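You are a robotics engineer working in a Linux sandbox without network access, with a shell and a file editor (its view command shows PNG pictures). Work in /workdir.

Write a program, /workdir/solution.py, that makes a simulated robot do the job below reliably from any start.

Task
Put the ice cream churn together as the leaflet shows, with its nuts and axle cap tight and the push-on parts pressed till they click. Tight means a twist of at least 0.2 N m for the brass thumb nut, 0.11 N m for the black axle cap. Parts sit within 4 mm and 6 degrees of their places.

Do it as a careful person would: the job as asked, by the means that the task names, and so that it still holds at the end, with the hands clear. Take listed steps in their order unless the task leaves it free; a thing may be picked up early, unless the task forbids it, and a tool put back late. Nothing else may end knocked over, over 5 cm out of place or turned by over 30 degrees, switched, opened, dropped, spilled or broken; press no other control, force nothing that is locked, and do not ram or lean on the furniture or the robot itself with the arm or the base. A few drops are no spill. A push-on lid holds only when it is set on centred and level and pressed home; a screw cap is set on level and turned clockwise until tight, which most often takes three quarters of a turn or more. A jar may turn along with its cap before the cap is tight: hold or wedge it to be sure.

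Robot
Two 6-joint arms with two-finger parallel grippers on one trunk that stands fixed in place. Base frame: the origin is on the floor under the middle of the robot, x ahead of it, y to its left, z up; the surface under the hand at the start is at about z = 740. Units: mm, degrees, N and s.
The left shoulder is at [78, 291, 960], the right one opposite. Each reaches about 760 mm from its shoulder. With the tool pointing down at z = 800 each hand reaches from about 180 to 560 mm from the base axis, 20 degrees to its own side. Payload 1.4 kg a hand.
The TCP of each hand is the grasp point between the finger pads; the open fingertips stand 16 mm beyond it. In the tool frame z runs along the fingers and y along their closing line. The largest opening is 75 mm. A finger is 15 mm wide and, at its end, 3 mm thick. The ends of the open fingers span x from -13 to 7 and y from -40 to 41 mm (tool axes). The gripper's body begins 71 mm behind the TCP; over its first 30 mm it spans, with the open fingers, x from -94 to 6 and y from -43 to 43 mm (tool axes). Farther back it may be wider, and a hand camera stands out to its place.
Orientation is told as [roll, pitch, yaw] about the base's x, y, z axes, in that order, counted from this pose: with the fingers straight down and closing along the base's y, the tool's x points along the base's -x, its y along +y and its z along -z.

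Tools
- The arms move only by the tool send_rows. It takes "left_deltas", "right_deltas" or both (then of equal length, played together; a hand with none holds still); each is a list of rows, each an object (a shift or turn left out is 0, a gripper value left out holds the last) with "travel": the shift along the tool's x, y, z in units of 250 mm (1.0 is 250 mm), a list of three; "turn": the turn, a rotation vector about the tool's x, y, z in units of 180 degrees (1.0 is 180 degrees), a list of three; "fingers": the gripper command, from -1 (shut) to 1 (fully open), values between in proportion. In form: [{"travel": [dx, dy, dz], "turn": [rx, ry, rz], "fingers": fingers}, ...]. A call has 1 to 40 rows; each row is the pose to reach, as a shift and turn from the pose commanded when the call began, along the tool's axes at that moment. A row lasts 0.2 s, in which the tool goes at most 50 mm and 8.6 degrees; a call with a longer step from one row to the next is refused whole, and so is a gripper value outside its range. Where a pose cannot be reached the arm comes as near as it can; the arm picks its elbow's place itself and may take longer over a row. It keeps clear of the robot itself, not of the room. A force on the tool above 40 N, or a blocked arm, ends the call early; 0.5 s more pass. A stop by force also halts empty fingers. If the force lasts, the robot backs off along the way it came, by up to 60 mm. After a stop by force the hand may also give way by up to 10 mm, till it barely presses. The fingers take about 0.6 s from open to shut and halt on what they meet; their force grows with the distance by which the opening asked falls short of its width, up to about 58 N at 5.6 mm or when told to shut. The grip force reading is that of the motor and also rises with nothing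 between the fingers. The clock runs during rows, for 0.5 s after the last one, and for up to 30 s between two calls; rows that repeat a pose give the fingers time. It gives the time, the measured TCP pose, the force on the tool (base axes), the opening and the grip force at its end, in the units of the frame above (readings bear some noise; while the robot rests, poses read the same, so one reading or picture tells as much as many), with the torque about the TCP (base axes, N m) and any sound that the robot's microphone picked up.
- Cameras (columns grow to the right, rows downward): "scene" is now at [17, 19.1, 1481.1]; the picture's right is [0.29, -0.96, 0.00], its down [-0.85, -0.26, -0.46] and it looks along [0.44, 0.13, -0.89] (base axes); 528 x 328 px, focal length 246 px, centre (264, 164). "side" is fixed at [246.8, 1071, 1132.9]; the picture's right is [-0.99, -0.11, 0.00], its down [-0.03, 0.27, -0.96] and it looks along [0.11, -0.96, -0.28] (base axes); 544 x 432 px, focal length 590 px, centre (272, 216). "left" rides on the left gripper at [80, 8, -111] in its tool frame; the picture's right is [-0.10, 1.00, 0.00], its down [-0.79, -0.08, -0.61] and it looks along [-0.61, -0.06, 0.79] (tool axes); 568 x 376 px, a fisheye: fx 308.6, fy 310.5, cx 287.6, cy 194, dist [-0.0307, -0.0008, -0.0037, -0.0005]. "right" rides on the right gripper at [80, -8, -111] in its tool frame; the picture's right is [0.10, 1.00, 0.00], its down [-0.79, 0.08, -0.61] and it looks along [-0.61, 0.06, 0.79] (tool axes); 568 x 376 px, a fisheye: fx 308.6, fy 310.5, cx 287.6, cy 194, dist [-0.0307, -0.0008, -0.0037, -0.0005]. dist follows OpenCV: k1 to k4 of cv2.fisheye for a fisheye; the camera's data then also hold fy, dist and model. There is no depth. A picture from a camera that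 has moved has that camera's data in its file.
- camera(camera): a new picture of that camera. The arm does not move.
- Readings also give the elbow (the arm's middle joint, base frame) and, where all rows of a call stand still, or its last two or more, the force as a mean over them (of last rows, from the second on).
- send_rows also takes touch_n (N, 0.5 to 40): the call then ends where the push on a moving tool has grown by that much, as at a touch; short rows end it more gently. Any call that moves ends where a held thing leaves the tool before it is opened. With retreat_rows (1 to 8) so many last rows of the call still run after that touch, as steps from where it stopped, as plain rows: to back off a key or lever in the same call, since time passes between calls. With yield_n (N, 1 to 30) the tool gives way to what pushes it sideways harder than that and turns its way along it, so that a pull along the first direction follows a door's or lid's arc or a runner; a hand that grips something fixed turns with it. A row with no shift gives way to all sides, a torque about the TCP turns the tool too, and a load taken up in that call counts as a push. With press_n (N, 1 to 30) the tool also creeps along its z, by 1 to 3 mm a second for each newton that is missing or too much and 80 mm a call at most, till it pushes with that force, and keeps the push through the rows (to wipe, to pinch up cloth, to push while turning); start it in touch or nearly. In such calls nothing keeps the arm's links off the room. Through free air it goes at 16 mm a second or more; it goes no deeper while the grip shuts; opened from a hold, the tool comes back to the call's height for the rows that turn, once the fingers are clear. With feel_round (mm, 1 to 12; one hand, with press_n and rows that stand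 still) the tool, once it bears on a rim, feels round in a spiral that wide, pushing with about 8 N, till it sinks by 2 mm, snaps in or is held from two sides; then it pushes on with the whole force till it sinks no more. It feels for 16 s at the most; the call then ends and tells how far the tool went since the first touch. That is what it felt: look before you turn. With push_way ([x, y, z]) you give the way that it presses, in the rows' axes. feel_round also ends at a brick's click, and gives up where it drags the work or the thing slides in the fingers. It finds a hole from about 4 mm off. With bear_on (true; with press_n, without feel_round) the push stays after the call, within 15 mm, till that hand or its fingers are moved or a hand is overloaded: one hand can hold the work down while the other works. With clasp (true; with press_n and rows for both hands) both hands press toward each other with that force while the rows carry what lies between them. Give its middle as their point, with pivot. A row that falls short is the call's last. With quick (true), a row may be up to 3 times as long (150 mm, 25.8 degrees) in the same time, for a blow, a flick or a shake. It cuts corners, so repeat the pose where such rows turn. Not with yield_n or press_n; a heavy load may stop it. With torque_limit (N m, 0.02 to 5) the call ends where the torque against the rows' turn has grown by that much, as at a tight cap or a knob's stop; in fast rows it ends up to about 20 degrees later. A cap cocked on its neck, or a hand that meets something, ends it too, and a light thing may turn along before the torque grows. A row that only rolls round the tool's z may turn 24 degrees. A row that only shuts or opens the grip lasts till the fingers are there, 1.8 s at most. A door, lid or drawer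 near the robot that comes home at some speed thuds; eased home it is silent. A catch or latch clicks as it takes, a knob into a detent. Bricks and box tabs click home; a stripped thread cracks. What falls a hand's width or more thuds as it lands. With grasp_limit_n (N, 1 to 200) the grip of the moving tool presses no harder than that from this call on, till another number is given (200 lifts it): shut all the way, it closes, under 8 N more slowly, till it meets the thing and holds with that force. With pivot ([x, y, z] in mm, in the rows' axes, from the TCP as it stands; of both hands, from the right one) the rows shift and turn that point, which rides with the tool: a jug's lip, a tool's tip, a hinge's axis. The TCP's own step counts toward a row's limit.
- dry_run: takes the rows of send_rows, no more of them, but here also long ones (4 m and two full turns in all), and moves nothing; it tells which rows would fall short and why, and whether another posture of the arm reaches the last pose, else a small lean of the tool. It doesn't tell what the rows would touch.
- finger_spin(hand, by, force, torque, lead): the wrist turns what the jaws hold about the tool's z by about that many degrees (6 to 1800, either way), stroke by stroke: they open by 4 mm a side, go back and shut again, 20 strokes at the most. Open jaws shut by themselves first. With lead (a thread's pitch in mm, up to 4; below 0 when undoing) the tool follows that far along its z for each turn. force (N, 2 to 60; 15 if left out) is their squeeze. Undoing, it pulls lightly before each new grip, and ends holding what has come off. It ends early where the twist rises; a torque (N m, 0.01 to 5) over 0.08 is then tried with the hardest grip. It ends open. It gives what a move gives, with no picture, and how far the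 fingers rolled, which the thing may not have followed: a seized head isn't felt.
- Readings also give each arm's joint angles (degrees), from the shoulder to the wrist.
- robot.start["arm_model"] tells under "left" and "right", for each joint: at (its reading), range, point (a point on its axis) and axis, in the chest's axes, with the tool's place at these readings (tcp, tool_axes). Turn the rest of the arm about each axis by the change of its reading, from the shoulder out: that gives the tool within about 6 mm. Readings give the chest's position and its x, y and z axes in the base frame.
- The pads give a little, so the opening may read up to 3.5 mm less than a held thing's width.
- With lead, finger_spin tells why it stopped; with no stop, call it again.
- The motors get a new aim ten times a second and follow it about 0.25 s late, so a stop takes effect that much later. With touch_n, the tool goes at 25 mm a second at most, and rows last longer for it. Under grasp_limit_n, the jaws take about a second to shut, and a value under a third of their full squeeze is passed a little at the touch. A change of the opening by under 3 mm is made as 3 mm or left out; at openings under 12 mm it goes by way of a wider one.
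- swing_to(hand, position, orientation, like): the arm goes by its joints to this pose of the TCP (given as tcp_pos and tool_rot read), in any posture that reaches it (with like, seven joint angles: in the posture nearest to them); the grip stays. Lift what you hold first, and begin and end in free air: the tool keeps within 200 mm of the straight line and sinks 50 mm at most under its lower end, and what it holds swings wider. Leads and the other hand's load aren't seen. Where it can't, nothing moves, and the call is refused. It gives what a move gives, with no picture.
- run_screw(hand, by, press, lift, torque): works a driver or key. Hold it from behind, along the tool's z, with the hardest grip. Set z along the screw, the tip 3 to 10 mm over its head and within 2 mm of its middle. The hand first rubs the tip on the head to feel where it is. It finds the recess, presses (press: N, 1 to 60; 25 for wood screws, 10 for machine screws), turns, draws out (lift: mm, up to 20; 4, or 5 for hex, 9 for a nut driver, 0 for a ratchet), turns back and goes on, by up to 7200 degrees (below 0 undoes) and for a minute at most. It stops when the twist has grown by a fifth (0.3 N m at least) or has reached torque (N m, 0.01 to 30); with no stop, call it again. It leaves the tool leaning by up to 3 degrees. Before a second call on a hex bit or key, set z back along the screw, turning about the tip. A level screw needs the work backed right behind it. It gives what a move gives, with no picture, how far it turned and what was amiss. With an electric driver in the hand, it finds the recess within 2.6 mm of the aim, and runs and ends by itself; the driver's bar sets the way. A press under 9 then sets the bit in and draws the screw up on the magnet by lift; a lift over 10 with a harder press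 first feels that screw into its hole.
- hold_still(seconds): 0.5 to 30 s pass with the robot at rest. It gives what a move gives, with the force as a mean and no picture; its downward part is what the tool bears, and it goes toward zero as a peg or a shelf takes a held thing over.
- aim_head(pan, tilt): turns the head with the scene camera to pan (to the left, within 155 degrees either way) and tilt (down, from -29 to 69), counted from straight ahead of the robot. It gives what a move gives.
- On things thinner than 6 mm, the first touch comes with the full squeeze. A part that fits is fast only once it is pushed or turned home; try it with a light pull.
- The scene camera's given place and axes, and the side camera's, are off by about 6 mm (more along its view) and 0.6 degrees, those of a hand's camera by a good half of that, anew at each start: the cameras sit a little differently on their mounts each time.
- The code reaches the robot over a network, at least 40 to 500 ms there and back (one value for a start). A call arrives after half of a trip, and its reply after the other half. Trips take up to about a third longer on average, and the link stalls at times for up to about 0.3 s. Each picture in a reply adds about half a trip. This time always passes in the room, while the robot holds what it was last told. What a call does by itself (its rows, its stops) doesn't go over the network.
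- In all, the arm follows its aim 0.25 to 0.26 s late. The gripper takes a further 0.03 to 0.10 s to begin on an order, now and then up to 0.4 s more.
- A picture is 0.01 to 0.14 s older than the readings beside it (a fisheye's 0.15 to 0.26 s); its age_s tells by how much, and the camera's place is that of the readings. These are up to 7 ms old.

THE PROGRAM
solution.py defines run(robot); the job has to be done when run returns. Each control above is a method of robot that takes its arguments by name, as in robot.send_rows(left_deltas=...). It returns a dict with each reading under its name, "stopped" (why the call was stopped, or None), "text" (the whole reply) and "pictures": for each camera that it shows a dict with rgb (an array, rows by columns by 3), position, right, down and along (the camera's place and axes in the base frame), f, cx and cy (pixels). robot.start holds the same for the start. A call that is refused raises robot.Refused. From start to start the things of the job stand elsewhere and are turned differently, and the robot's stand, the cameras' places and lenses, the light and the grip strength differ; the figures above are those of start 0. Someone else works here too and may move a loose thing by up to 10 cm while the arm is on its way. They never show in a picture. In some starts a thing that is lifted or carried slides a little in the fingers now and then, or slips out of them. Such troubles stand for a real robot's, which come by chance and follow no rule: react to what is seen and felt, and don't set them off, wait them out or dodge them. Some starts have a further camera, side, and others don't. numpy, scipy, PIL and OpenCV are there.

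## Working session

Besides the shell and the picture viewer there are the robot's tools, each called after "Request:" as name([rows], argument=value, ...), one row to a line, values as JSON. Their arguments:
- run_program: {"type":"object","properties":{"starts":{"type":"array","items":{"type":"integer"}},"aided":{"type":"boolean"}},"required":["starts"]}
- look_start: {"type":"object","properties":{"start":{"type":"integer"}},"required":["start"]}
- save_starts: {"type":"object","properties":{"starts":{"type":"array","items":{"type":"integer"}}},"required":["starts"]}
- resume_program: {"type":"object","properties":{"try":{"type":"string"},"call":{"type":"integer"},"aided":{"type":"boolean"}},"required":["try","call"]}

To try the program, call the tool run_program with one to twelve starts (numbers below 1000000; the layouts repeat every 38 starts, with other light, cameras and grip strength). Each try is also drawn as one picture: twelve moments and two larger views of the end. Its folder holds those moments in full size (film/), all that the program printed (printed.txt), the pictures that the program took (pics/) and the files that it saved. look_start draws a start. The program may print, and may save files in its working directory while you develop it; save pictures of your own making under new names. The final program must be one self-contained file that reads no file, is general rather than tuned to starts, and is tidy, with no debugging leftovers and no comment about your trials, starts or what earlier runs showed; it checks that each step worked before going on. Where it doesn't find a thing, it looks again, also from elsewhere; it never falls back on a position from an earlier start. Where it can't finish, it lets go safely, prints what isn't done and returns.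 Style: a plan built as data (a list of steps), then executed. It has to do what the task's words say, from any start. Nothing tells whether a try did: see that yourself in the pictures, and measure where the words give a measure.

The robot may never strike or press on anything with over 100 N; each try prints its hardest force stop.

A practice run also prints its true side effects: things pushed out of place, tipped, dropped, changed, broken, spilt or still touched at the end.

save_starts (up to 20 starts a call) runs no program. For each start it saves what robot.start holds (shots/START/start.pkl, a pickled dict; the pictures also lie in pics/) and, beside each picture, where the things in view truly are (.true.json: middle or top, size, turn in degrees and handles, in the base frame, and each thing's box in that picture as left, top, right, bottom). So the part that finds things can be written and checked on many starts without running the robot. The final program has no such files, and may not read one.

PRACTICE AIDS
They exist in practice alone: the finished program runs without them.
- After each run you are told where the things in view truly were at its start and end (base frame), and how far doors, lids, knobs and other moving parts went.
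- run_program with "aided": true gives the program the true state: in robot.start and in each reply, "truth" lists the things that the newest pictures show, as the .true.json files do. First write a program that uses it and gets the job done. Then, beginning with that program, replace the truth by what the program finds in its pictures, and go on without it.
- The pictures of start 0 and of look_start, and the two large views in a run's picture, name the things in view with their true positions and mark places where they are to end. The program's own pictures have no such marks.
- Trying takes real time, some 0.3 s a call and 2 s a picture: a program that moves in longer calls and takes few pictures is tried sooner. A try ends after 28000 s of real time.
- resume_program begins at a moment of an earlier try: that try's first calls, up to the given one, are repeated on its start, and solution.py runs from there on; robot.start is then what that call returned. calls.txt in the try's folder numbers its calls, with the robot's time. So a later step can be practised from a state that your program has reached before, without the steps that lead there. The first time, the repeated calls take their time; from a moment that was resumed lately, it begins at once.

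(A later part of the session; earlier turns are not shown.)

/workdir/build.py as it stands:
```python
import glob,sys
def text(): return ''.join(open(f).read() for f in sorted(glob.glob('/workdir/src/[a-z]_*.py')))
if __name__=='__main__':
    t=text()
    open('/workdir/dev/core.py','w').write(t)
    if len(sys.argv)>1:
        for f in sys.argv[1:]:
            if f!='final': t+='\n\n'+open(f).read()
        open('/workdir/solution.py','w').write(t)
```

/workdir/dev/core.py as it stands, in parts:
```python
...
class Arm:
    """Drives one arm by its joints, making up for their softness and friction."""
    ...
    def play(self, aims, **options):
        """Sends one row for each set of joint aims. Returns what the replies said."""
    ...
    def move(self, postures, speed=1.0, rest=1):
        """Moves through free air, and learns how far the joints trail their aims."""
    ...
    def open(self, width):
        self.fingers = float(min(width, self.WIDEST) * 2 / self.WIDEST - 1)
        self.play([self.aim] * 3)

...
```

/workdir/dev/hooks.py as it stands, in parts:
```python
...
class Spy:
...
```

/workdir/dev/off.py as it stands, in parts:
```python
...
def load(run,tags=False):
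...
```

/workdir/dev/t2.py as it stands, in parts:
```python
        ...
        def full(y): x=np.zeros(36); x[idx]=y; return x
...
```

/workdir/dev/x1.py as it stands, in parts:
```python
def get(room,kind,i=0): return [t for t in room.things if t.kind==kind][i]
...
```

```bash
cd /workdir && head -c 1500 runs/013_start29/printed.txt; cat > dev/plays.py <<'E'
import pickle,sys,glob,numpy as np
np.set_printoptions(precision=2,suppress=True,linewidth=220,floatmode='fixed',sign=' ')
def loadall(f):
    o=[]; f=open(f,'rb')
    while 1:
        try: o.append(pickle.load(f))
        except EOFError: return o
if __name__=='__main__':
    L=loadall(glob.glob(f'/workdir/runs/{sys.argv[1]}*')[0]+'/plays.pkl'); a,b=int(sys.argv[2]),int(sys.argv[3]); last={}
    for e in L:
        p=last.get(e['h'],e); last[e['h']]=e
        if a<=e['n']<=b: print(e['n'],e['h'][0],[x for x in e['by'] if x not in('glide','move')][0][:6].ljust(6),'%2d'%e['rows'],'dq',np.clip(e['q']-p['q'],-9,9),'lag',e['aim']-e['q'],*([e['tool'][:3,3].round(1),e['opening']] if len(sys.argv)>4 else []))
E
python3 dev/plays.py 013 3 98; sed -n 95,100p runs/013_start29/calls.txt
```

```text
[('leaflet', 0.0), ('pail', 0.55), ('bridge', 0.54), ('large gear', 0.26), ('crank', 0.47), ('nut', 0.49), ('nut', 0.46), ('small gear', 0.31), ('grip', 0.57), ('lid', 0.65), ('can', 0.49), ('dasher', 0.44), ('cap', 0.61), ('cover', 0.41)] [array([[-0.45, -0.54, -0.81, -0.24, -0.34, -0.46],
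       [ 0.25,  0.59,  0.54,  0.26,  0.25,  0.25]]), array([[-0.56, -0.67, -0.53, -0.28, -0.42, -0.65],
       [ 0.3 ,  0.54,  0.35,  0.47,  0.45,  0.29]])]
SAVED survey call 50
can 0.593298281883333 [487.29 394.41 748.2 ] 0.098681760614584
 grasp left 1.3824433560652218 15.000000000000018 [ -6.87  34.47  88.95  43.91  85.42 -24.06]
can opening 3.6 [ 0.77  0.02  1.34 -0.01  0.18  0.07] [ 0.49 -0.04  1.1  -0.1   0.07  0.07]
 in hand 0.38261929038258385 [-1.05 -0.26  0.09  0.12  0.17  1.32]
 seen [('can', 0.53, array([20.62, 41.29, 98.43])), ('pail', 0.53, array([401.46,   6.6 , 740.75]))]
 hover [ 2.18 -0.43 11.8  -0.46 -0.59 -0.01] [ 2.18 -1.28 11.9  -0.49 -0.49  0.07] [-0.14  0.18  0.2   0.02 -0.04 -0.02]
 hover [ 2.04 -0.04 10.07 -0.13 -0.61  0.28] [ 2.22 -0.61 10.13 -0.11 -0.59  0.1 ] [-0.06  0.22  0.23 -0.01 -0.05  0.  ]
  set [ 0.32  0.39 10.55  0.1  -0.24  0.13] [-0.62  0.49 -0.24] [-3.3, 2.1, -3.5] []
  poke [-1.34  0.42  2.48 -0.05  0.54  0.15] [ 2.11 -2.24 -1.97] [-2.8, 2.3, -2.1] []
  1 [-0.26  0.22  1.54  0.01  0.42  0.17] [-7.25  6.99 -5.47] [-0.6, 0.2, -1.3] []
  -2 [ 0.42 -0.07  1.43  0.04  0.2   0.09] [-6.16  6.12 -6.34] [0.1, -2.1, 3.2] []
  -5 [ 0.42 -0.07  1.23  0.04  0.23 l survey 15 dq [ 9.00  9.00 -9.00 -1.55 -9.00  9.00] lag [ 0.33  0.69 -0.93  0.05 -0.39  0.48]
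5 l survey 10 dq [ 9.00 -9.00  9.00 -6.30  5.75  9.00] lag [-0.21 -0.41  0.57 -0.47  0.65 -0.20]
7 l survey 10 dq [ 9.00  2.45 -9.00  1.07  9.00 -9.00] lag [ 0.32  0.52 -0.63  0.20  0.59 -0.26]
9 l survey  7 dq [ 1.98 -9.00  9.00 -9.00  9.00 -9.00] lag [ 0.45 -0.34  0.69 -0.59  0.54 -0.20]
12 l survey 31 dq [ 9.00  9.00 -9.00  7.87  9.00 -9.00] lag [ 0.19  0.81 -0.88  0.24  0.34 -0.20]
14 l survey  7 dq [-9.00  3.26 -9.00 -1.97 -8.15  4.00] lag [-0.28  0.68 -0.26 -0.61 -0.45  0.30]
16 l survey 12 dq [-9.00 -2.22  5.40  9.00  5.76  9.00] lag [-0.33 -0.25 -0.23  0.41  0.60 -0.12]
18 l survey  9 dq [-9.00 -9.00  9.00 -9.00 -9.00 -9.00] lag [-0.73 -0.85  0.56 -0.24 -0.84 -0.73]
20 l survey  8 dq [-4.58 -6.01 -9.00  9.00 -9.00  9.00] lag [-0.32 -0.02 -0.81  0.20 -0.29  0.21]
22 l survey 13 dq [ 7.35  9.00 -9.00  9.00  2.58  9.00] lag [ 0.08  0.52 -0.86  0.58  0.26  0.39]
24 l survey  7 dq [ 9.00 -3.11  8.13 -5.94 -7.41 -9.00] lag [ 0.32 -0.39  0.25 -0.14 -0.28 -0.51]
26 l survey  9 dq [-9.00 -9.00  9.00  2.61  7.35  9.00] lag [-0.48 -0.75  0.91  0.08  0.16  0.21]
27 r survey 15 dq [ 9.00  9.00 -9.00 -0.78 -9.00  9.00] lag [ 0.20  0.62 -0.31 -0.19 -0.53  0.52]
29 r survey 11 dq [ 9.00 -9.00  8.79 -3.74  9.00 -9.00] lag [ 0.15 -0.78  0.62 -0.40  0.35 -0.56]
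31 r survey  8 dq [ 9.00  4.63  6.74 -3.37 -9.00  9.00] lag [-0.08  0.91  0.06 -0.14 -0.72  0.14]
33 r survey 10 dq [ 9.00  2.60 -9.00  1.45  9.00 -9.00] lag [ 0.38  0.44 -0.45  0.19  0.58 -0.42]
35 r survey  7 dq [ 2.46 -9.00  9.00 -9.00  9.00 -9.00] lag [ 0.10 -0.50  0.12  0.09  0.44 -0.51]
37 r survey 14 dq [-2.08  9.00 -9.00  9.00 -9.00 -9.00] lag [-0.09  0.66 -0.74  0.30 -0.11 -0.39]
40 r survey 21 dq [ 9.00  6.00  9.00 -9.00  9.00 -9.00] lag [ 0.42  0.67  0.46 -0.14  0.82 -0.33]
42 r survey  7 dq [-9.00  3.78 -9.00 -1.62 -7.67  3.97] lag [-0.09 -0.10  0.39 -0.59 -0.40  0.42]
44 r survey  7 dq [-6.63 -9.00  9.00 -9.00 -9.00 -1.61] lag [-0.47 -0.88  0.87 -0.64 -0.69 -0.62]
46 r survey 12 dq [-9.00 -5.14 -9.00  9.00 -9.00  9.00] lag [-0.35 -0.92 -0.30  0.50 -0.35  0.34]
48 r survey 14 dq [-9.00  9.00 -9.00  9.00 -4.81  9.00] lag [-0.42  0.58 -0.68  0.51 -0.41  0.24]
50 r survey  8 dq [-9.00 -9.00  9.00 -2.45  7.55 -9.00] lag [-0.69 -0.06 -0.40  0.08  0.11 -0.73]
51 l go     10 dq [ 9.00  9.00 -9.00 -9.00 -9.00 -9.00] lag [ 0.38  0.91 -0.63 -0.77 -0.27 -0.36]
53 l go     11 dq [ 9.00  7.46 -4.04 -5.36  9.00  9.00] lag [ 0.38  1.01 -0.80  0.03  0.50  0.62]
55 l go      9 dq [-9.00 -9.00  9.00  0.24 -9.00 -9.00] lag [-0.40 -0.82  0.52  0.43 -0.38 -0.48]
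57 l open    3 dq [-0.23 -0.16  0.29  0.23 -0.29 -0.11] lag [-0.18 -0.66  0.22  0.20 -0.09 -0.37]
58 l go      9 dq [ 3.61  3.11  7.28 -4.34 -9.00 -9.00] lag [ 0.31  0.75  0.21 -0.26 -0.22 -0.18]
60 l slide   5 dq [ 0.66  3.63  1.31 -5.26  0.24  0.68] lag [ 0.29  0.76  0.14 -0.18  0.39  0.37]
61 l settle  9 dq [-0.08  0.15 -0.08 -0.28  0.22 -0.06] lag [ 0.02 -0.11 -0.19 -0.16  0.27  0.11]
62 l settle  6 dq [-0.17  0.01 -0.04  0.24 -0.23  0.01] lag [ 0.11 -0.92 -0.23  0.30 -0.36  0.05]
63 l settle  6 dq [-0.07 -0.04 -0.02  0.03  0.08 -0.07] lag [ 0.01 -1.01 -0.25  0.04  0.45  0.12]
64 l shut    7 dq [ 0.04 -0.10  0.10 -0.13  0.06  0.05] lag [-0.02 -0.91 -0.35  0.18  0.40  0.07]
65 l slide   2 dq [ 0.19 -0.16 -0.67  2.48  0.01  0.03] lag [ 0.12 -1.65 -1.56  0.19  0.39  0.36]
66 l pick    6 dq [ 0.04 -3.58  0.10  0.30 -0.28  0.05] lag [-0.15 -1.54 -0.46 -0.27  0.31 -0.00]
69 l go     33 dq [ 9.00 -9.00 -0.57  9.00  5.53 -9.00] lag [-0.50  0.42 -1.56 -2.66  0.33 -0.73]
72 l go     30 dq [-9.00 -9.00  9.00 -8.53 -9.00  9.00] lag [-0.31 -0.99 -0.25 -1.02 -0.63  0.43]
74 l go     14 dq [ 1.87  9.00 -9.00  9.00 -5.18 -9.00] lag [ 0.23  0.35 -1.68  0.02 -0.54 -0.67]
76 l go      8 dq [ 9.00  3.52 -3.27 -2.30  9.00  9.00] lag [ 0.31  0.11 -1.20 -0.52  1.02  0.16]
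77 l slide  14 dq [ 0.38  1.82  9.00 -9.00  0.63  1.28] lag [ 0.17  0.21 -0.45 -0.25  0.61  0.07]
78 l settle 14 dq [-0.13  0.00 -0.10  0.06  0.09 -0.42] lag [ 0.05 -1.49 -0.64 -0.67  0.69 -0.33]
79 l settle 10 dq [-0.04 -0.04  0.14 -0.61 -0.58  0.01] lag [-0.03 -1.63 -0.14 -0.49 -0.02 -0.07]
80 l settle  6 dq [-0.10 -0.02  0.04  0.57  0.39 -0.06] lag [ 0.02 -1.79 -0.73 -0.21  0.63 -0.01]
81 l settle  8 dq [-0.02 -0.34  0.03 -0.19 -0.57  0.03] lag [-0.06 -1.63 -0.72 -0.68  0.09 -0.10]
82 l settle  9 dq [-0.03  0.03 -0.13 -0.17  0.09  0.00] lag [-0.05 -0.73 -0.57 -0.63  0.89 -0.07]
83 l settle  4 dq [-0.01  0.01 -0.00  0.08  0.04 -0.02] lag [-0.07 -0.72 -0.69 -0.04  0.96 -0.05]
84 l put     1 dq [ 0.00  0.00  0.00  0.00  0.00  0.00] lag [-0.07 -0.72 -0.69 -0.04  0.96 -0.05]
86 l settle  5 dq [ 0.02 -0.04  0.82 -0.77  0.45  0.02] lag [-0.10 -0.66 -0.58 -0.39  0.76 -0.09]
87 l settle  7 dq [ 0.01  0.06 -0.38  0.40 -0.40  0.00] lag [-0.09 -0.76 -1.16 -0.21  0.22 -0.07]
88 l settle  6 dq [ 0.02 -0.07  0.11 -0.30  0.32  0.05] lag [-0.10 -0.63 -0.89 -0.35  0.82 -0.12]
89 l settle  2 dq [ 0.02  0.06 -0.06  0.08  0.07  0.10] lag [-0.10 -0.77 -0.72 -0.35  0.79 -0.17]
90 l put     1 dq [-0.01 -0.07  0.12 -0.14 -0.04  0.00] lag [-0.09 -0.70 -0.84 -0.21  0.84 -0.17]
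92 l settle  3 dq [ 0.00  0.00  0.00  0.00  0.00  0.00] lag [-0.08 -0.71 -0.78 -0.27  0.98 -0.07]
93 l settle  3 dq [-0.04  0.09 -0.15  0.16  0.03 -0.05] lag [-0.04 -0.79 -0.63 -0.43  1.05 -0.02]
94 l settle  8 dq [ 0.01 -0.09  0.05  0.13  0.29  0.10] lag [-0.09 -1.72 -0.83 -0.17  0.78 -0.16]
95 l settle  8 dq [ 0.04 -0.04  0.05 -0.15 -0.19 -0.04] lag [-0.12 -0.69 -0.83 -0.41  0.09 -0.03]
96 l settle  5 dq [-0.01  0.01 -0.04  0.03 -0.00 -0.01] lag [-0.07 -0.74 -0.74 -0.47  0.93 -0.06]
97 l settle  2 dq [-0.01  0.05 -0.05  0.27  0.12 -0.03] lag [-0.07 -0.78 -0.73 -0.58  0.83 -0.03]
98 l put    10 dq [-0.05  1.20 -0.21 -0.19 -0.06 -0.03] lag [-0.03  0.13 -0.57 -0.11  0.53 -0.04]
95 225.2 s send_rows
96 227.1 s send_rows
97 228.5 s send_rows
98 231.5 s send_rows
99 233.1 s send_rows
100 234.6 s send_rows
```

```bash
cd /workdir && cat > dev/x3.py <<'E'
def run(robot):
    robot=Spy(robot); a=Arm(robot,'right'); Arm(robot,'left').move(Arm.PARKED); q=np.array([-20,15,90,60,90,20.]); a.move(q,rest=3); rng=np.random.default_rng(0)
    a.play(q+np.outer(np.linspace(1.2,0,20)*(-1)**np.arange(20),[.4,1,1,.7,.6,.7]))
    s=np.r_[np.arange(0,9),np.arange(9,-9,-1),np.arange(-9,1)]*.12
    for m in ([0,0,0,1,1,0],[1,1.3,1.3,0,0,0]):
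        for k in s: a.play([q+k*np.array(m)])
    for k in range(24): a.play([q+(-1)**k*rng.uniform(.7,1.3,6)*[0,0,0,1,1,0]])
    for k in range(24): a.play([q+(-1)**k*rng.uniform(.7,1.5,6)*[1,1.2,1.2,1,1,1]])
    for k in range(16): a.play(np.linspace(a.aim,q+(-1)**k*rng.uniform(.7,1.5,6)*[1,1.2,1.2,1,1,1],9)[1:])
    for k in range(4): a.play([a.aim]*8)
E
python3 build.py dev/hooks.py dev/x3.py
```

```text
(no output)
```

Request:
run_program(starts=[29,24,5], aided=true)

```text
start 29: the program crashed; ended at 134 s after 107 calls; force stops 0; side effects: none; picture: runs/014_start29/film.png
truly, at the start (base frame, mm): wooden churn pail middle [401.0, 6.0, 815.0], turned 128.0 degrees; cream can middle [488.0, 393.0, 798.0], turned -74.0 degrees; white dasher middle [522.0, 278.0, 817.0], turned -74.0 degrees; can lid middle [411.0, 308.0, 759.0], turned -74.0 degrees; green gear bridge middle [258.0, 271.0, 773.0], turned 115.0 degrees; large yellow gear middle [356.0, -224.0, 762.0], turned -92.0 degrees; brass thumb nut middle [255.0, -281.0, 755.0], turned -50.0 degrees; brass thumb nut middle [513.0, -399.0, 755.0], turned 68.0 degrees; small orange gear middle [276.0, -354.0, 753.0], turned -92.0 degrees; clear gear cover middle [356.0, -323.0, 757.0], turned -92.0 degrees; green crank middle [435.0, -248.0, 760.0], turned -2.0 degrees; black axle cap middle [444.0, -398.0, 756.0], turned -7.0 degrees; red crank grip middle [588.0, -237.0, 751.0], turned -90.0 degrees; blue gear board middle [379.0, -293.0, 745.0], turned -92.0 degrees; grey can board middle [419.0, 310.0, 747.0], turned -74.0 degrees
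truly, at the end (base frame, mm): wooden churn pail middle [401.0, 6.0, 815.0], turned 128.0 degrees; cream can middle [488.0, 393.0, 798.0], turned -74.0 degrees; white dasher middle [522.0, 278.0, 817.0], turned -74.0 degrees; can lid middle [411.0, 308.0, 759.0], turned -74.0 degrees; green gear bridge middle [258.0, 271.0, 773.0], turned 115.0 degrees; large yellow gear middle [356.0, -224.0, 762.0], turned -92.0 degrees; brass thumb nut middle [255.0, -281.0, 755.0], turned -50.0 degrees; brass thumb nut middle [513.0, -399.0, 755.0], turned 68.0 degrees; small orange gear middle [276.0, -354.0, 753.0], turned -92.0 degrees; clear gear cover middle [356.0, -323.0, 757.0], turned -92.0 degrees; green crank middle [435.0, -248.0, 760.0], turned -2.0 degrees; black axle cap middle [444.0, -398.0, 756.0], turned -7.0 degrees; red crank grip middle [588.0, -237.0, 751.0], turned -90.0 degrees; blue gear board middle [379.0, -293.0, 745.0], turned -92.0 degrees; grey can board middle [419.0, 310.0, 747.0], turned -74.0 degrees
Traceback (most recent call last):
  File "solution.py", line 1335, in run
    for k in range(24): a.play([q+(-1)**k*rng.uniform(.7,1.5,6)*[1,1.2,1.2,1,1,1]])
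                        ~~~~~~^^^^^^^^^^^^^^^^^^^^^^^^^^^^^^^^^^^^^^^^^^^^^^^^^^^^^
  File "solution.py", line 1307, in _logplay
    try: return _play(s,aims,**kw)
                ~~~~~^^^^^^^^^^^^^
  File "solution.py", line 917, in play
    self.read(self.robot.send_rows(**{self.name + "_deltas": rows}, **options))
              ~~~~~~~~~~~~~~~~~~~~^^^^^^^^^^^^^^^^^^^^^^^^^^^^^^^^^^^^^^^^^^^^
  File "solution.py", line 1285, in g
    r=f(**kw); s.n+=1
Refused: row 1 steps farther than a row can; nothing moved

start 24: the program crashed; ended at 120 s after 107 calls; force stops 0; side effects: none; picture: runs/014_start24/film.png
truly, at the start (base frame, mm): wooden churn pail middle [426.0, 99.0, 815.0], turned 124.0 degrees; cream can middle [643.0, 410.0, 790.0], turned -104.0 degrees; white dasher middle [540.0, 381.0, 817.0], turned -93.0 degrees; can lid middle [445.0, 446.0, 759.0], turned -93.0 degrees; green gear bridge middle [353.0, 452.0, 780.0], turned -93.0 degrees; large yellow gear middle [324.0, -102.0, 762.0], turned 62.0 degrees; brass thumb nut middle [269.0, -127.0, 755.0], turned 4.0 degrees; brass thumb nut middle [277.0, -168.0, 755.0], turned 12.0 degrees; small orange gear middle [328.0, -276.0, 753.0], turned -123.0 degrees; clear gear cover middle [393.0, -220.0, 757.0], turned -86.0 degrees; green crank middle [453.0, -111.0, 760.0], turned -174.0 degrees; black axle cap middle [479.0, -276.0, 756.0], turned -34.0 degrees; red crank grip middle [530.0, -227.0, 760.0], turned 170.0 degrees; grey can board middle [453.0, 446.0, 747.0], turned -93.0 degrees; blue gear board middle [412.0, -188.0, 745.0], turned -86.0 degrees
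truly, at the end (base frame, mm): wooden churn pail middle [426.0, 99.0, 815.0], turned 124.0 degrees; cream can middle [643.0, 410.0, 790.0], turned -104.0 degrees; white dasher middle [540.0, 381.0, 817.0], turned -93.0 degrees; can lid middle [445.0, 446.0, 759.0], turned -93.0 degrees; green gear bridge middle [353.0, 452.0, 780.0], turned -93.0 degrees; large yellow gear middle [324.0, -102.0, 762.0], turned 62.0 degrees; brass thumb nut middle [269.0, -127.0, 755.0], turned 4.0 degrees; brass thumb nut middle [277.0, -168.0, 755.0], turned 12.0 degrees; small orange gear middle [328.0, -276.0, 753.0], turned -123.0 degrees; clear gear cover middle [393.0, -220.0, 757.0], turned -86.0 degrees; green crank middle [453.0, -111.0, 760.0], turned -174.0 degrees; black axle cap middle [479.0, -276.0, 756.0], turned -34.0 degrees; red crank grip middle [530.0, -227.0, 760.0], turned 170.0 degrees; blue gear board middle [412.0, -188.0, 745.0], turned -86.0 degrees; grey can board middle [453.0, 446.0, 747.0], turned -93.0 degrees
Traceback (most recent call last):
  File "solution.py", line 1335, in run
    for k in range(24): a.play([q+(-1)**k*rng.uniform(.7,1.5,6)*[1,1.2,1.2,1,1,1]])
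                        ~~~~~~^^^^^^^^^^^^^^^^^^^^^^^^^^^^^^^^^^^^^^^^^^^^^^^^^^^^^
  File "solution.py", line 1307, in _logplay
    try: return _play(s,aims,**kw)
                ~~~~~^^^^^^^^^^^^^
  File "solution.py", line 917, in play
    self.read(self.robot.send_rows(**{self.name + "_deltas": rows}, **options))
              ~~~~~~~~~~~~~~~~~~~~^^^^^^^^^^^^^^^^^^^^^^^^^^^^^^^^^^^^^^^^^^^^
  File "solution.py", line 1285, in g
    r=f(**kw); s.n+=1
Refused: row 1 steps farther than a row can; nothing moved

start 5: the program crashed; ended at 119 s after 107 calls; force stops 0; side effects: none; picture: runs/014_start5/film.png
truly, at the start (base frame, mm): wooden churn pail middle [401.0, 103.0, 815.0], turned -115.0 degrees; cream can middle [466.0, 512.0, 798.0], turned -81.0 degrees; white dasher middle [558.0, 309.0, 809.0], turned -52.0 degrees; can lid middle [379.0, 438.0, 759.0], turned -81.0 degrees; green gear bridge middle [279.0, 376.0, 779.0], turned -78.0 degrees; large yellow gear middle [277.0, -248.0, 762.0], turned 67.0 degrees; brass thumb nut middle [243.0, -150.0, 755.0], turned -151.0 degrees; brass thumb nut middle [293.0, -168.0, 755.0], turned 169.0 degrees; small orange gear middle [415.0, -244.0, 753.0], turned 49.0 degrees; clear gear cover middle [354.0, -239.0, 757.0], turned -92.0 degrees; green crank middle [434.0, -164.0, 760.0], turned -2.0 degrees; black axle cap middle [431.0, -298.0, 756.0], turned 80.0 degrees; red crank grip middle [584.0, -58.0, 751.0], turned 73.0 degrees; blue gear board middle [377.0, -209.0, 745.0], turned -92.0 degrees; grey can board middle [387.0, 439.0, 747.0], turned -81.0 degrees
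truly, at the end (base frame, mm): wooden churn pail middle [401.0, 103.0, 815.0], turned -115.0 degrees; cream can middle [466.0, 512.0, 798.0], turned -81.0 degrees; white dasher middle [558.0, 309.0, 809.0], turned -52.0 degrees; can lid middle [379.0, 438.0, 759.0], turned -81.0 degrees; green gear bridge middle [279.0, 376.0, 779.0], turned -78.0 degrees; large yellow gear middle [277.0, -248.0, 762.0], turned 67.0 degrees; brass thumb nut middle [243.0, -150.0, 755.0], turned -151.0 degrees; brass thumb nut middle [293.0, -168.0, 755.0], turned 169.0 degrees; small orange gear middle [415.0, -244.0, 753.0], turned 49.0 degrees; clear gear cover middle [354.0, -239.0, 757.0], turned -92.0 degrees; green crank middle [434.0, -164.0, 760.0], turned -2.0 degrees; black axle cap middle [431.0, -298.0, 756.0], turned 80.0 degrees; red crank grip middle [584.0, -58.0, 751.0], turned 73.0 degrees; blue gear board middle [377.0, -209.0, 745.0], turned -92.0 degrees; grey can board middle [387.0, 439.0, 747.0], turned -81.0 degrees
Traceback (most recent call last):
  File "solution.py", line 1335, in run
    for k in range(24): a.play([q+(-1)**k*rng.uniform(.7,1.5,6)*[1,1.2,1.2,1,1,1]])
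                        ~~~~~~^^^^^^^^^^^^^^^^^^^^^^^^^^^^^^^^^^^^^^^^^^^^^^^^^^^^^
  File "solution.py", line 1307, in _logplay
    try: return _play(s,aims,**kw)
                ~~~~~^^^^^^^^^^^^^
  File "solution.py", line 917, in play
    self.read(self.robot.send_rows(**{self.name + "_deltas": rows}, **options))
              ~~~~~~~~~~~~~~~~~~~~^^^^^^^^^^^^^^^^^^^^^^^^^^^^^^^^^^^^^^^^^^^^
  File "solution.py", line 1285, in g
    r=f(**kw); s.n+=1
Refused: row 1 steps farther than a row can; nothing moved
```

```bash
cd /workdir/dev && cat plot.py | head -30; cat > t18.py <<'E'
from plays import *
import cv2
im=np.full((6*170,3*600,3),255,np.uint8)
for c,r in enumerate(sorted(glob.glob('../runs/014*'))):
    L=[e for e in loadall(r+'/plays.pkl') if e['h']=='right'][1:]; A=np.array([e['aim'] for e in L]); Q=np.array([e['q'] for e in L])-A[0]; A=A-A[0]
    for j in range(6):
        for D,col in((A,(200,200,200)),(Q,(0,0,255))): cv2.polylines(im,[np.int32(np.c_[c*600+np.arange(len(A))*4.1,j*170+85-D[:,j]*60])],False,col,1,cv2.LINE_AA)
    print(r)
    for a,b in((75,99),(99,123),(123,139)): d=(A-Q)[a:b]; print(d[::2].mean(0),d[1::2].mean(0),np.sqrt((d[::2].var(0)+d[1::2].var(0))/2))
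cv2.imwrite('../v/a.png',im)
E
python3 t18.py
```

```text
import numpy as np, cv2
COL=[(200,0,0),(0,0,220),(0,150,0),(200,120,0),(150,0,150),(0,150,150),(0,0,0)]
def plot(series,title='',size=(460,300),line=True):
    w,h=size; im=np.full((h,w,3),255,np.uint8); X=np.concatenate([s[0] for s in series]); Y=np.concatenate([s[1] for s in series])
    x0,x1,y0,y1=X.min(),X.max()+1e-9,Y.min(),Y.max()+1e-9
    f=lambda x,y:(int(45+(x-x0)/(x1-x0)*(w-55)),int(h-22-(y-y0)/(y1-y0)*(h-42)))
    def ticks(a,b):
        s=10**np.floor(np.log10((b-a)/3)); s*=[k for k in(1,2,5,10) if (b-a)/(s*k)<9][0]; return np.arange(np.ceil(a/s),np.floor(b/s)+1)*s
    for t in ticks(x0,x1): cv2.line(im,f(t,y0),f(t,y1),(225,)*3); cv2.putText(im,f'{t:g}',(f(t,y0)[0]-10,h-6),0,.38,(0,0,0))
    for t in ticks(y0,y1): cv2.line(im,f(x0,t),f(x1,t),(225,)*3); cv2.putText(im,f'{t:g}',(2,f(x0,t)[1]+4),0,.38,(0,0,0))
    for (x,y),c in zip(series,COL*9):
        P=np.array([f(a,b) for a,b in zip(x,y)])
        if line: cv2.polylines(im,[P],False,c,1,cv2.LINE_AA)
        for p in P: cv2.circle(im,tuple(int(v) for v in p),2,c,-1)
    cv2.putText(im,title,(60,14),0,.45,(0,0,0)); return im
../runs/014_start24
[ 0.10  0.04  0.29  0.17  0.34  0.05] [ 0.09  0.03  0.29 -0.62 -0.44  0.06] [ 0.10  0.21  0.18  0.24  0.13  0.10]
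[ 0.11  1.08  0.29  0.35  0.21  0.29] [-0.32 -0.27 -0.59 -0.12 -0.13 -0.10] [ 0.30  0.80  0.44  0.45  0.17  0.32]
[ nan  nan  nan  nan  nan  nan] [ nan  nan  nan  nan  nan  nan] [ nan  nan  nan  nan  nan  nan]
../runs/014_start29
[ 0.16  0.36  0.22  0.02  0.33 -0.03] [ 0.12  0.38  0.20 -0.56 -0.37 -0.04] [ 0.07  0.07  0.10  0.19  0.14  0.06]
[ 0.23  0.74  0.53  0.49  0.23  0.31] [-0.28 -0.70 -0.14 -0.10 -0.22 -0.36] [ 0.33  0.59  0.68  0.28  0.36  0.40]
[ nan  nan  nan  nan  nan  nan] [ nan  nan  nan  nan  nan  nan] [ nan  nan  nan  nan  nan  nan]
../runs/014_start5
[ 0.11  0.29  0.19  0.38  0.37  0.00] [ 0.15  0.27  0.22 -0.53 -0.34  0.03] [ 0.06  0.11  0.05  0.16  0.09  0.04]
[ 0.21  0.90  0.38  0.54  0.24  0.28] [-0.29 -0.28 -0.47 -0.11 -0.24 -0.19] [ 0.24  0.71  0.36  0.34  0.30  0.30]
[ nan  nan  nan  nan  nan  nan] [ nan  nan  nan  nan  nan  nan] [ nan  nan  nan  nan  nan  nan]/workdir/dev/t18.py:9: RuntimeWarning: Mean of empty slice.
  for a,b in((75,99),(99,123),(123,139)): d=(A-Q)[a:b]; print(d[::2].mean(0),d[1::2].mean(0),np.sqrt((d[::2].var(0)+d[1::2].var(0))/2))
numpy/_core/_methods.py:136: RuntimeWarning: invalid value encountered in divide
  ret = um.true_divide(
/workdir/dev/t18.py:9: RuntimeWarning: Degrees of freedom <= 0 for slice
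  for a,b in((75,99),(99,123),(123,139)): d=(A-Q)[a:b]; print(d[::2].mean(0),d[1::2].mean(0),np.sqrt((d[::2].var(0)+d[1::2].var(0))/2))
numpy/_core/_methods.py:180: RuntimeWarning: invalid value encountered in divide
  arrmean = um.true_divide(arrmean, div, out=arrmean,
numpy/_core/_methods.py:211: RuntimeWarning: invalid value encountered in divide
  ret = um.true_divide(
```

View /workdir/v/a.png

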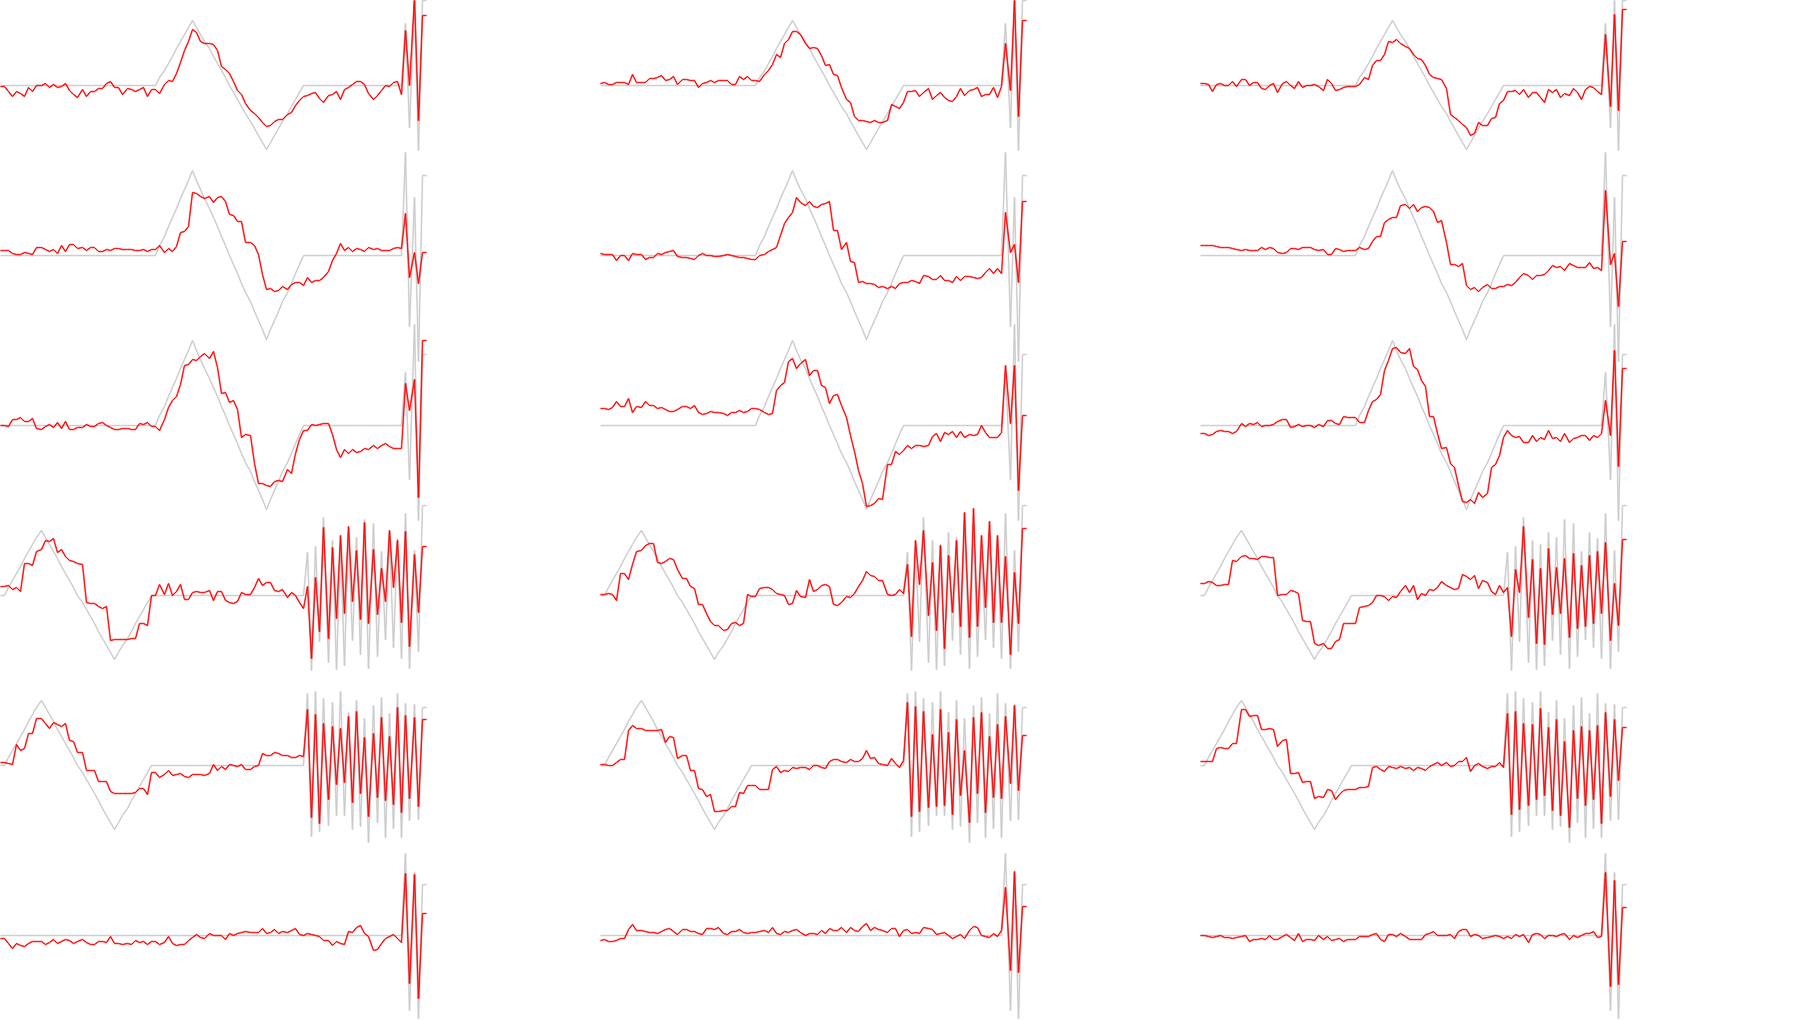

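```bash
cd /workdir && wc -l src/*.py dev/*.py && cat src/a_geom.py src/b_kin.py
```

```text
   119 src/a_geom.py
    97 src/b_kin.py
   132 src/c_view.py
   196 src/d_shape.py
   140 src/e_fit.py
   177 src/f_find.py
   134 src/g_arm.py
    99 src/h_room.py
    38 src/i_survey.py
   142 src/j_handle.py
    82 dev/a_geom0.py
    61 dev/ba.py
    26 dev/base0.py
    82 dev/collect1.py
    28 dev/collect2.py
  1274 dev/core.py
    16 dev/crops.py
    49 dev/hooks.py
    25 dev/kin0.py
    24 dev/lay.py
    55 dev/off.py
    12 dev/plays.py
    15 dev/plot.py
    10 dev/rect.py
    43 dev/shapes0.py
    53 dev/t1.py
    30 dev/t10.py
    27 dev/t11.py
     8 dev/t12.py
     7 dev/t13.py
    14 dev/t14.py
     8 dev/t15.py
    15 dev/t16.py
    11 dev/t17.py
    10 dev/t18.py
    19 dev/t2.py
    19 dev/t3.py
    51 dev/t4.py
     7 dev/t5.py
    11 dev/t6.py
     8 dev/t7.py
     5 dev/t8.py
    22 dev/t9.py
    27 dev/views.py
    96 dev/vis0.py
    30 dev/x1.py
     7 dev/x2.py
    10 dev/x3.py
  3571 total
import itertools
from dataclasses import dataclass, field
from functools import cache, cached_property

import cv2
import numpy as np
from scipy.spatial.transform import Rotation


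# ---------------------------------------------------------------- poses
# Lengths are in mm and angles in degrees. A pose is a 4 x 4 matrix; all
# helpers also take stacks of them.

X, Y, UP = np.eye(3)
TABLE, BOARD = 740.0, 748.0


def turn(vector):
    """Rotation matrix of a rotation vector."""
    vector = np.asarray(vector, float)
    flat = Rotation.from_rotvec(np.radians(vector.reshape(-1, 3))).as_matrix()
    return flat.reshape(vector.shape[:-1] + (3, 3))


def turn_vector(matrix):
    flat = Rotation.from_matrix(matrix.reshape(-1, 3, 3)).as_rotvec(degrees=True)
    return flat.reshape(matrix.shape[:-1])


def pose(position=(0, 0, 0), rotation=np.eye(3)):
    position = np.asarray(position, float)
    out = np.zeros(np.broadcast_shapes(position.shape[:-1], rotation.shape[:-2]) + (4, 4))
    out[..., :3, :3], out[..., :3, 3], out[..., 3, 3] = rotation, position, 1
    return out


def plane_turn(i, j, degrees):
    a = np.radians(degrees)
    out = np.zeros(np.shape(a) + (4, 4)) + np.eye(4)
    out[..., i, i] = out[..., j, j] = np.cos(a)
    out[..., j, i], out[..., i, j] = np.sin(a), -np.sin(a)
    return out


def rx(degrees):
    return plane_turn(1, 2, degrees)


def ry(degrees):
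    return plane_turn(2, 0, degrees)


def rz(degrees):
    return plane_turn(0, 1, degrees)


def at(x=0.0, y=0.0, z=0.0):
    return pose(np.stack(np.broadcast_arrays(x, y, z), -1))


def origin(t):
    return t[..., :3, 3]


def axis(t, i=2):
    return t[..., :3, i]


def inv(t):
    back = np.swapaxes(t[..., :3, :3], -1, -2)
    return pose(-(back @ t[..., :3, 3:])[..., 0], back)


def rotate(t, vectors):
    return np.asarray(vectors) @ np.swapaxes(t[..., :3, :3], -1, -2)


def apply(t, points):
    """One point, or rows of points, carried by each pose."""
    return rotate(t, points) + (origin(t) if np.ndim(points) == 1 else origin(t)[..., None, :])


def twist(v):
    """Pose of a shift and a rotation vector."""
    v = np.asarray(v, float)
    return pose(v[..., :3], turn(v[..., 3:]))


def untwist(t):
    return np.concatenate([origin(t), turn_vector(t[..., :3, :3])], -1)


def norm(v):
    return np.sqrt(dot(v, v))


def dot(a, b):
    return np.einsum("...i,...i", a, b)


def unit(v):
    return v / np.maximum(norm(v), 1e-9)[..., None]


def wrap(degrees, period=360.0):
    return (degrees + period / 2) % period - period / 2


def heading(v):
    return np.degrees(np.arctan2(v[..., 1], v[..., 0]))


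def angle(a, b):
    return np.degrees(np.arccos(np.clip(dot(unit(a), unit(b)), -1, 1)))


def grid(*values):
    """All combinations of the values, one flat array for each argument."""
    return [g.ravel() for g in np.meshgrid(*values, indexing="ij")]


# ---------------------------------------------------------------- the arms' geometry

SIDES = {"left": 1, "right": -1}
JOINT_RANGE = np.array([[-100, 100], [-40, 118], [24, 160], [-88, 88], [2, 178], [-118, 118.0]])
WRIST_TO_TCP = np.array([44.0, 0.0, 166.3])


def links(side, q):
    """Poses of the six joints and of the tool."""
    q = np.moveaxis(np.asarray(q, float), -1, 0)
    steps = [at(60, 300 * side, 960) @ rz(-side * q[0]), at(20) @ ry(q[1]), at(z=264) @ ry(q[2]),
             at(-60, 0, 245) @ ry(q[3]), at(z=74) @ rx(-side * (q[4] - 90)), rz(-side * q[5]),
             pose(WRIST_TO_TCP)]
    return list(itertools.accumulate(steps, np.matmul))


def joints_for(side, tool):
    """Joint angles of a tool pose; NaN where it is too far away."""
    wrist = apply(tool, -WRIST_TO_TCP) - [60, 300 * side, 960]
    swing = heading(wrist)
    m = rz(-swing) @ tool
    pitch = np.arctan2(m[..., 0, 2], m[..., 2, 2]) % (2 * np.pi)
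    out = norm(wrist[..., :2]) - 20 - 74 * np.sin(pitch)
    up = wrist[..., 2] - 74 * np.cos(pitch)
    forearm = np.hypot(60, 245)
    cosine = (out ** 2 + up ** 2 - 264 ** 2 - forearm ** 2) / (2 * 264 * forearm)
    bend = np.arccos(np.where(abs(cosine) <= 1, cosine, np.nan))
    q2 = np.arctan2(out, up) - np.arctan2(forearm * np.sin(bend), 264 + forearm * np.cos(bend))
    q3 = bend + np.arctan2(60, 245)
    q5 = np.pi / 2 + side * np.arcsin(np.clip(m[..., 1, 2], -1, 1))
    q6 = -side * np.arctan2(m[..., 1, 0], m[..., 1, 1])
    return np.degrees(np.stack([np.radians(-side * swing), q2, q3, pitch - q2 - q3, q5, q6], -1))


def joint_margin(q):
    """Degrees to the nearest end of a joint's range; negative beyond it."""
    return np.nan_to_num(np.minimum(q - JOINT_RANGE[:, 0], JOINT_RANGE[:, 1] - q).min(-1), nan=-99.0)


def joint_axes(side, frames):
    return [sign * axis(f, i) for f, (sign, i)
            in zip(frames, [(-side, 2), (1, 1), (1, 1), (1, 1), (-side, 0), (-side, 2)])]


def joint_torques(side, frames, point, force, moment=np.zeros(3)):
    """What a force (N) at a point and a moment (N m) put on each joint."""
    return np.stack([dot(np.cross(point - origin(f), force) / 1000 + moment, a)
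                     for f, a in zip(frames, joint_axes(side, frames))], -1)


def droop(side, q):
    """How far the links hang beyond what the motors read, by flex and play."""
    f = links(side, q)
    masses = [(1.2, (origin(f[1]) + origin(f[2])) / 2), (1.0, (origin(f[2]) + origin(f[3])) / 2),
              (0.45, apply(f[3], 52 * UP)), (0.4, apply(f[4], 26 * UP)), (0.6, apply(f[5], 4 * X + 86 * UP))]
    load = sum(joint_torques(side, f, centre, -9.81 * mass * UP) * (np.arange(6) <= link)
               for link, (mass, centre) in enumerate(masses, 1))
    return load * [0, 0.035, 0, 0.3, 0.9, 0] + np.tanh(load / 0.03) * [0, 0, 0, 0.12, 0, 0]


class Calibration:
    """How one arm and its camera truly stand, given what the motors read.

    `errors` holds six numbers each for the stand, the joints' zeros and the camera's mount.
    """

    USUAL = np.r_[0, 0, 0, 0, -0.9, 0, np.zeros(12)]
    SPREAD = np.array([1.5, 1.5, 1.5, 0.15, 0.35, 0.05, 0.4, 0.7, 0.5, 4, 2.5, 2.5, 0.3, 0.3, 0.4, 0.15, 0.15, 0.15])
    READY = np.array([0, 5, 95, 80, 90, 0.0])
    SHOULDER_PLAY = 0.15

    def __init__(self, side, mount, errors=USUAL):
        self.side, self.given_mount, self.errors = side, mount, errors
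        self.zeros = errors[6:12]
        self.mount = twist(errors[12:]) @ mount
        read, true = origin(links(side, [self.READY, self.READY + self.zeros])[-1])
        self.stand = pose(read) @ twist(errors[:6]) @ pose(-true)

    def changed(self, by):
        return Calibration(self.side, self.given_mount, self.errors + by)

    def true_joints(self, q, swing=0):
        """`swing` is the sign of the shoulder's last move, which sets its play."""
        q = q + self.zeros - np.multiply.outer(swing * self.SHOULDER_PLAY, np.eye(6)[0])
        return q + droop(self.side, q)

    def tool(self, q, swing=0):
        return self.stand @ links(self.side, self.true_joints(q, swing))[-1]

    def rough_joints(self, tool):
        return joints_for(self.side, inv(self.stand) @ tool) - self.zeros

    def joints(self, tool, swing=0):
        q = self.rough_joints(tool)
        return 2 * q + self.zeros - self.true_joints(q, swing)
```

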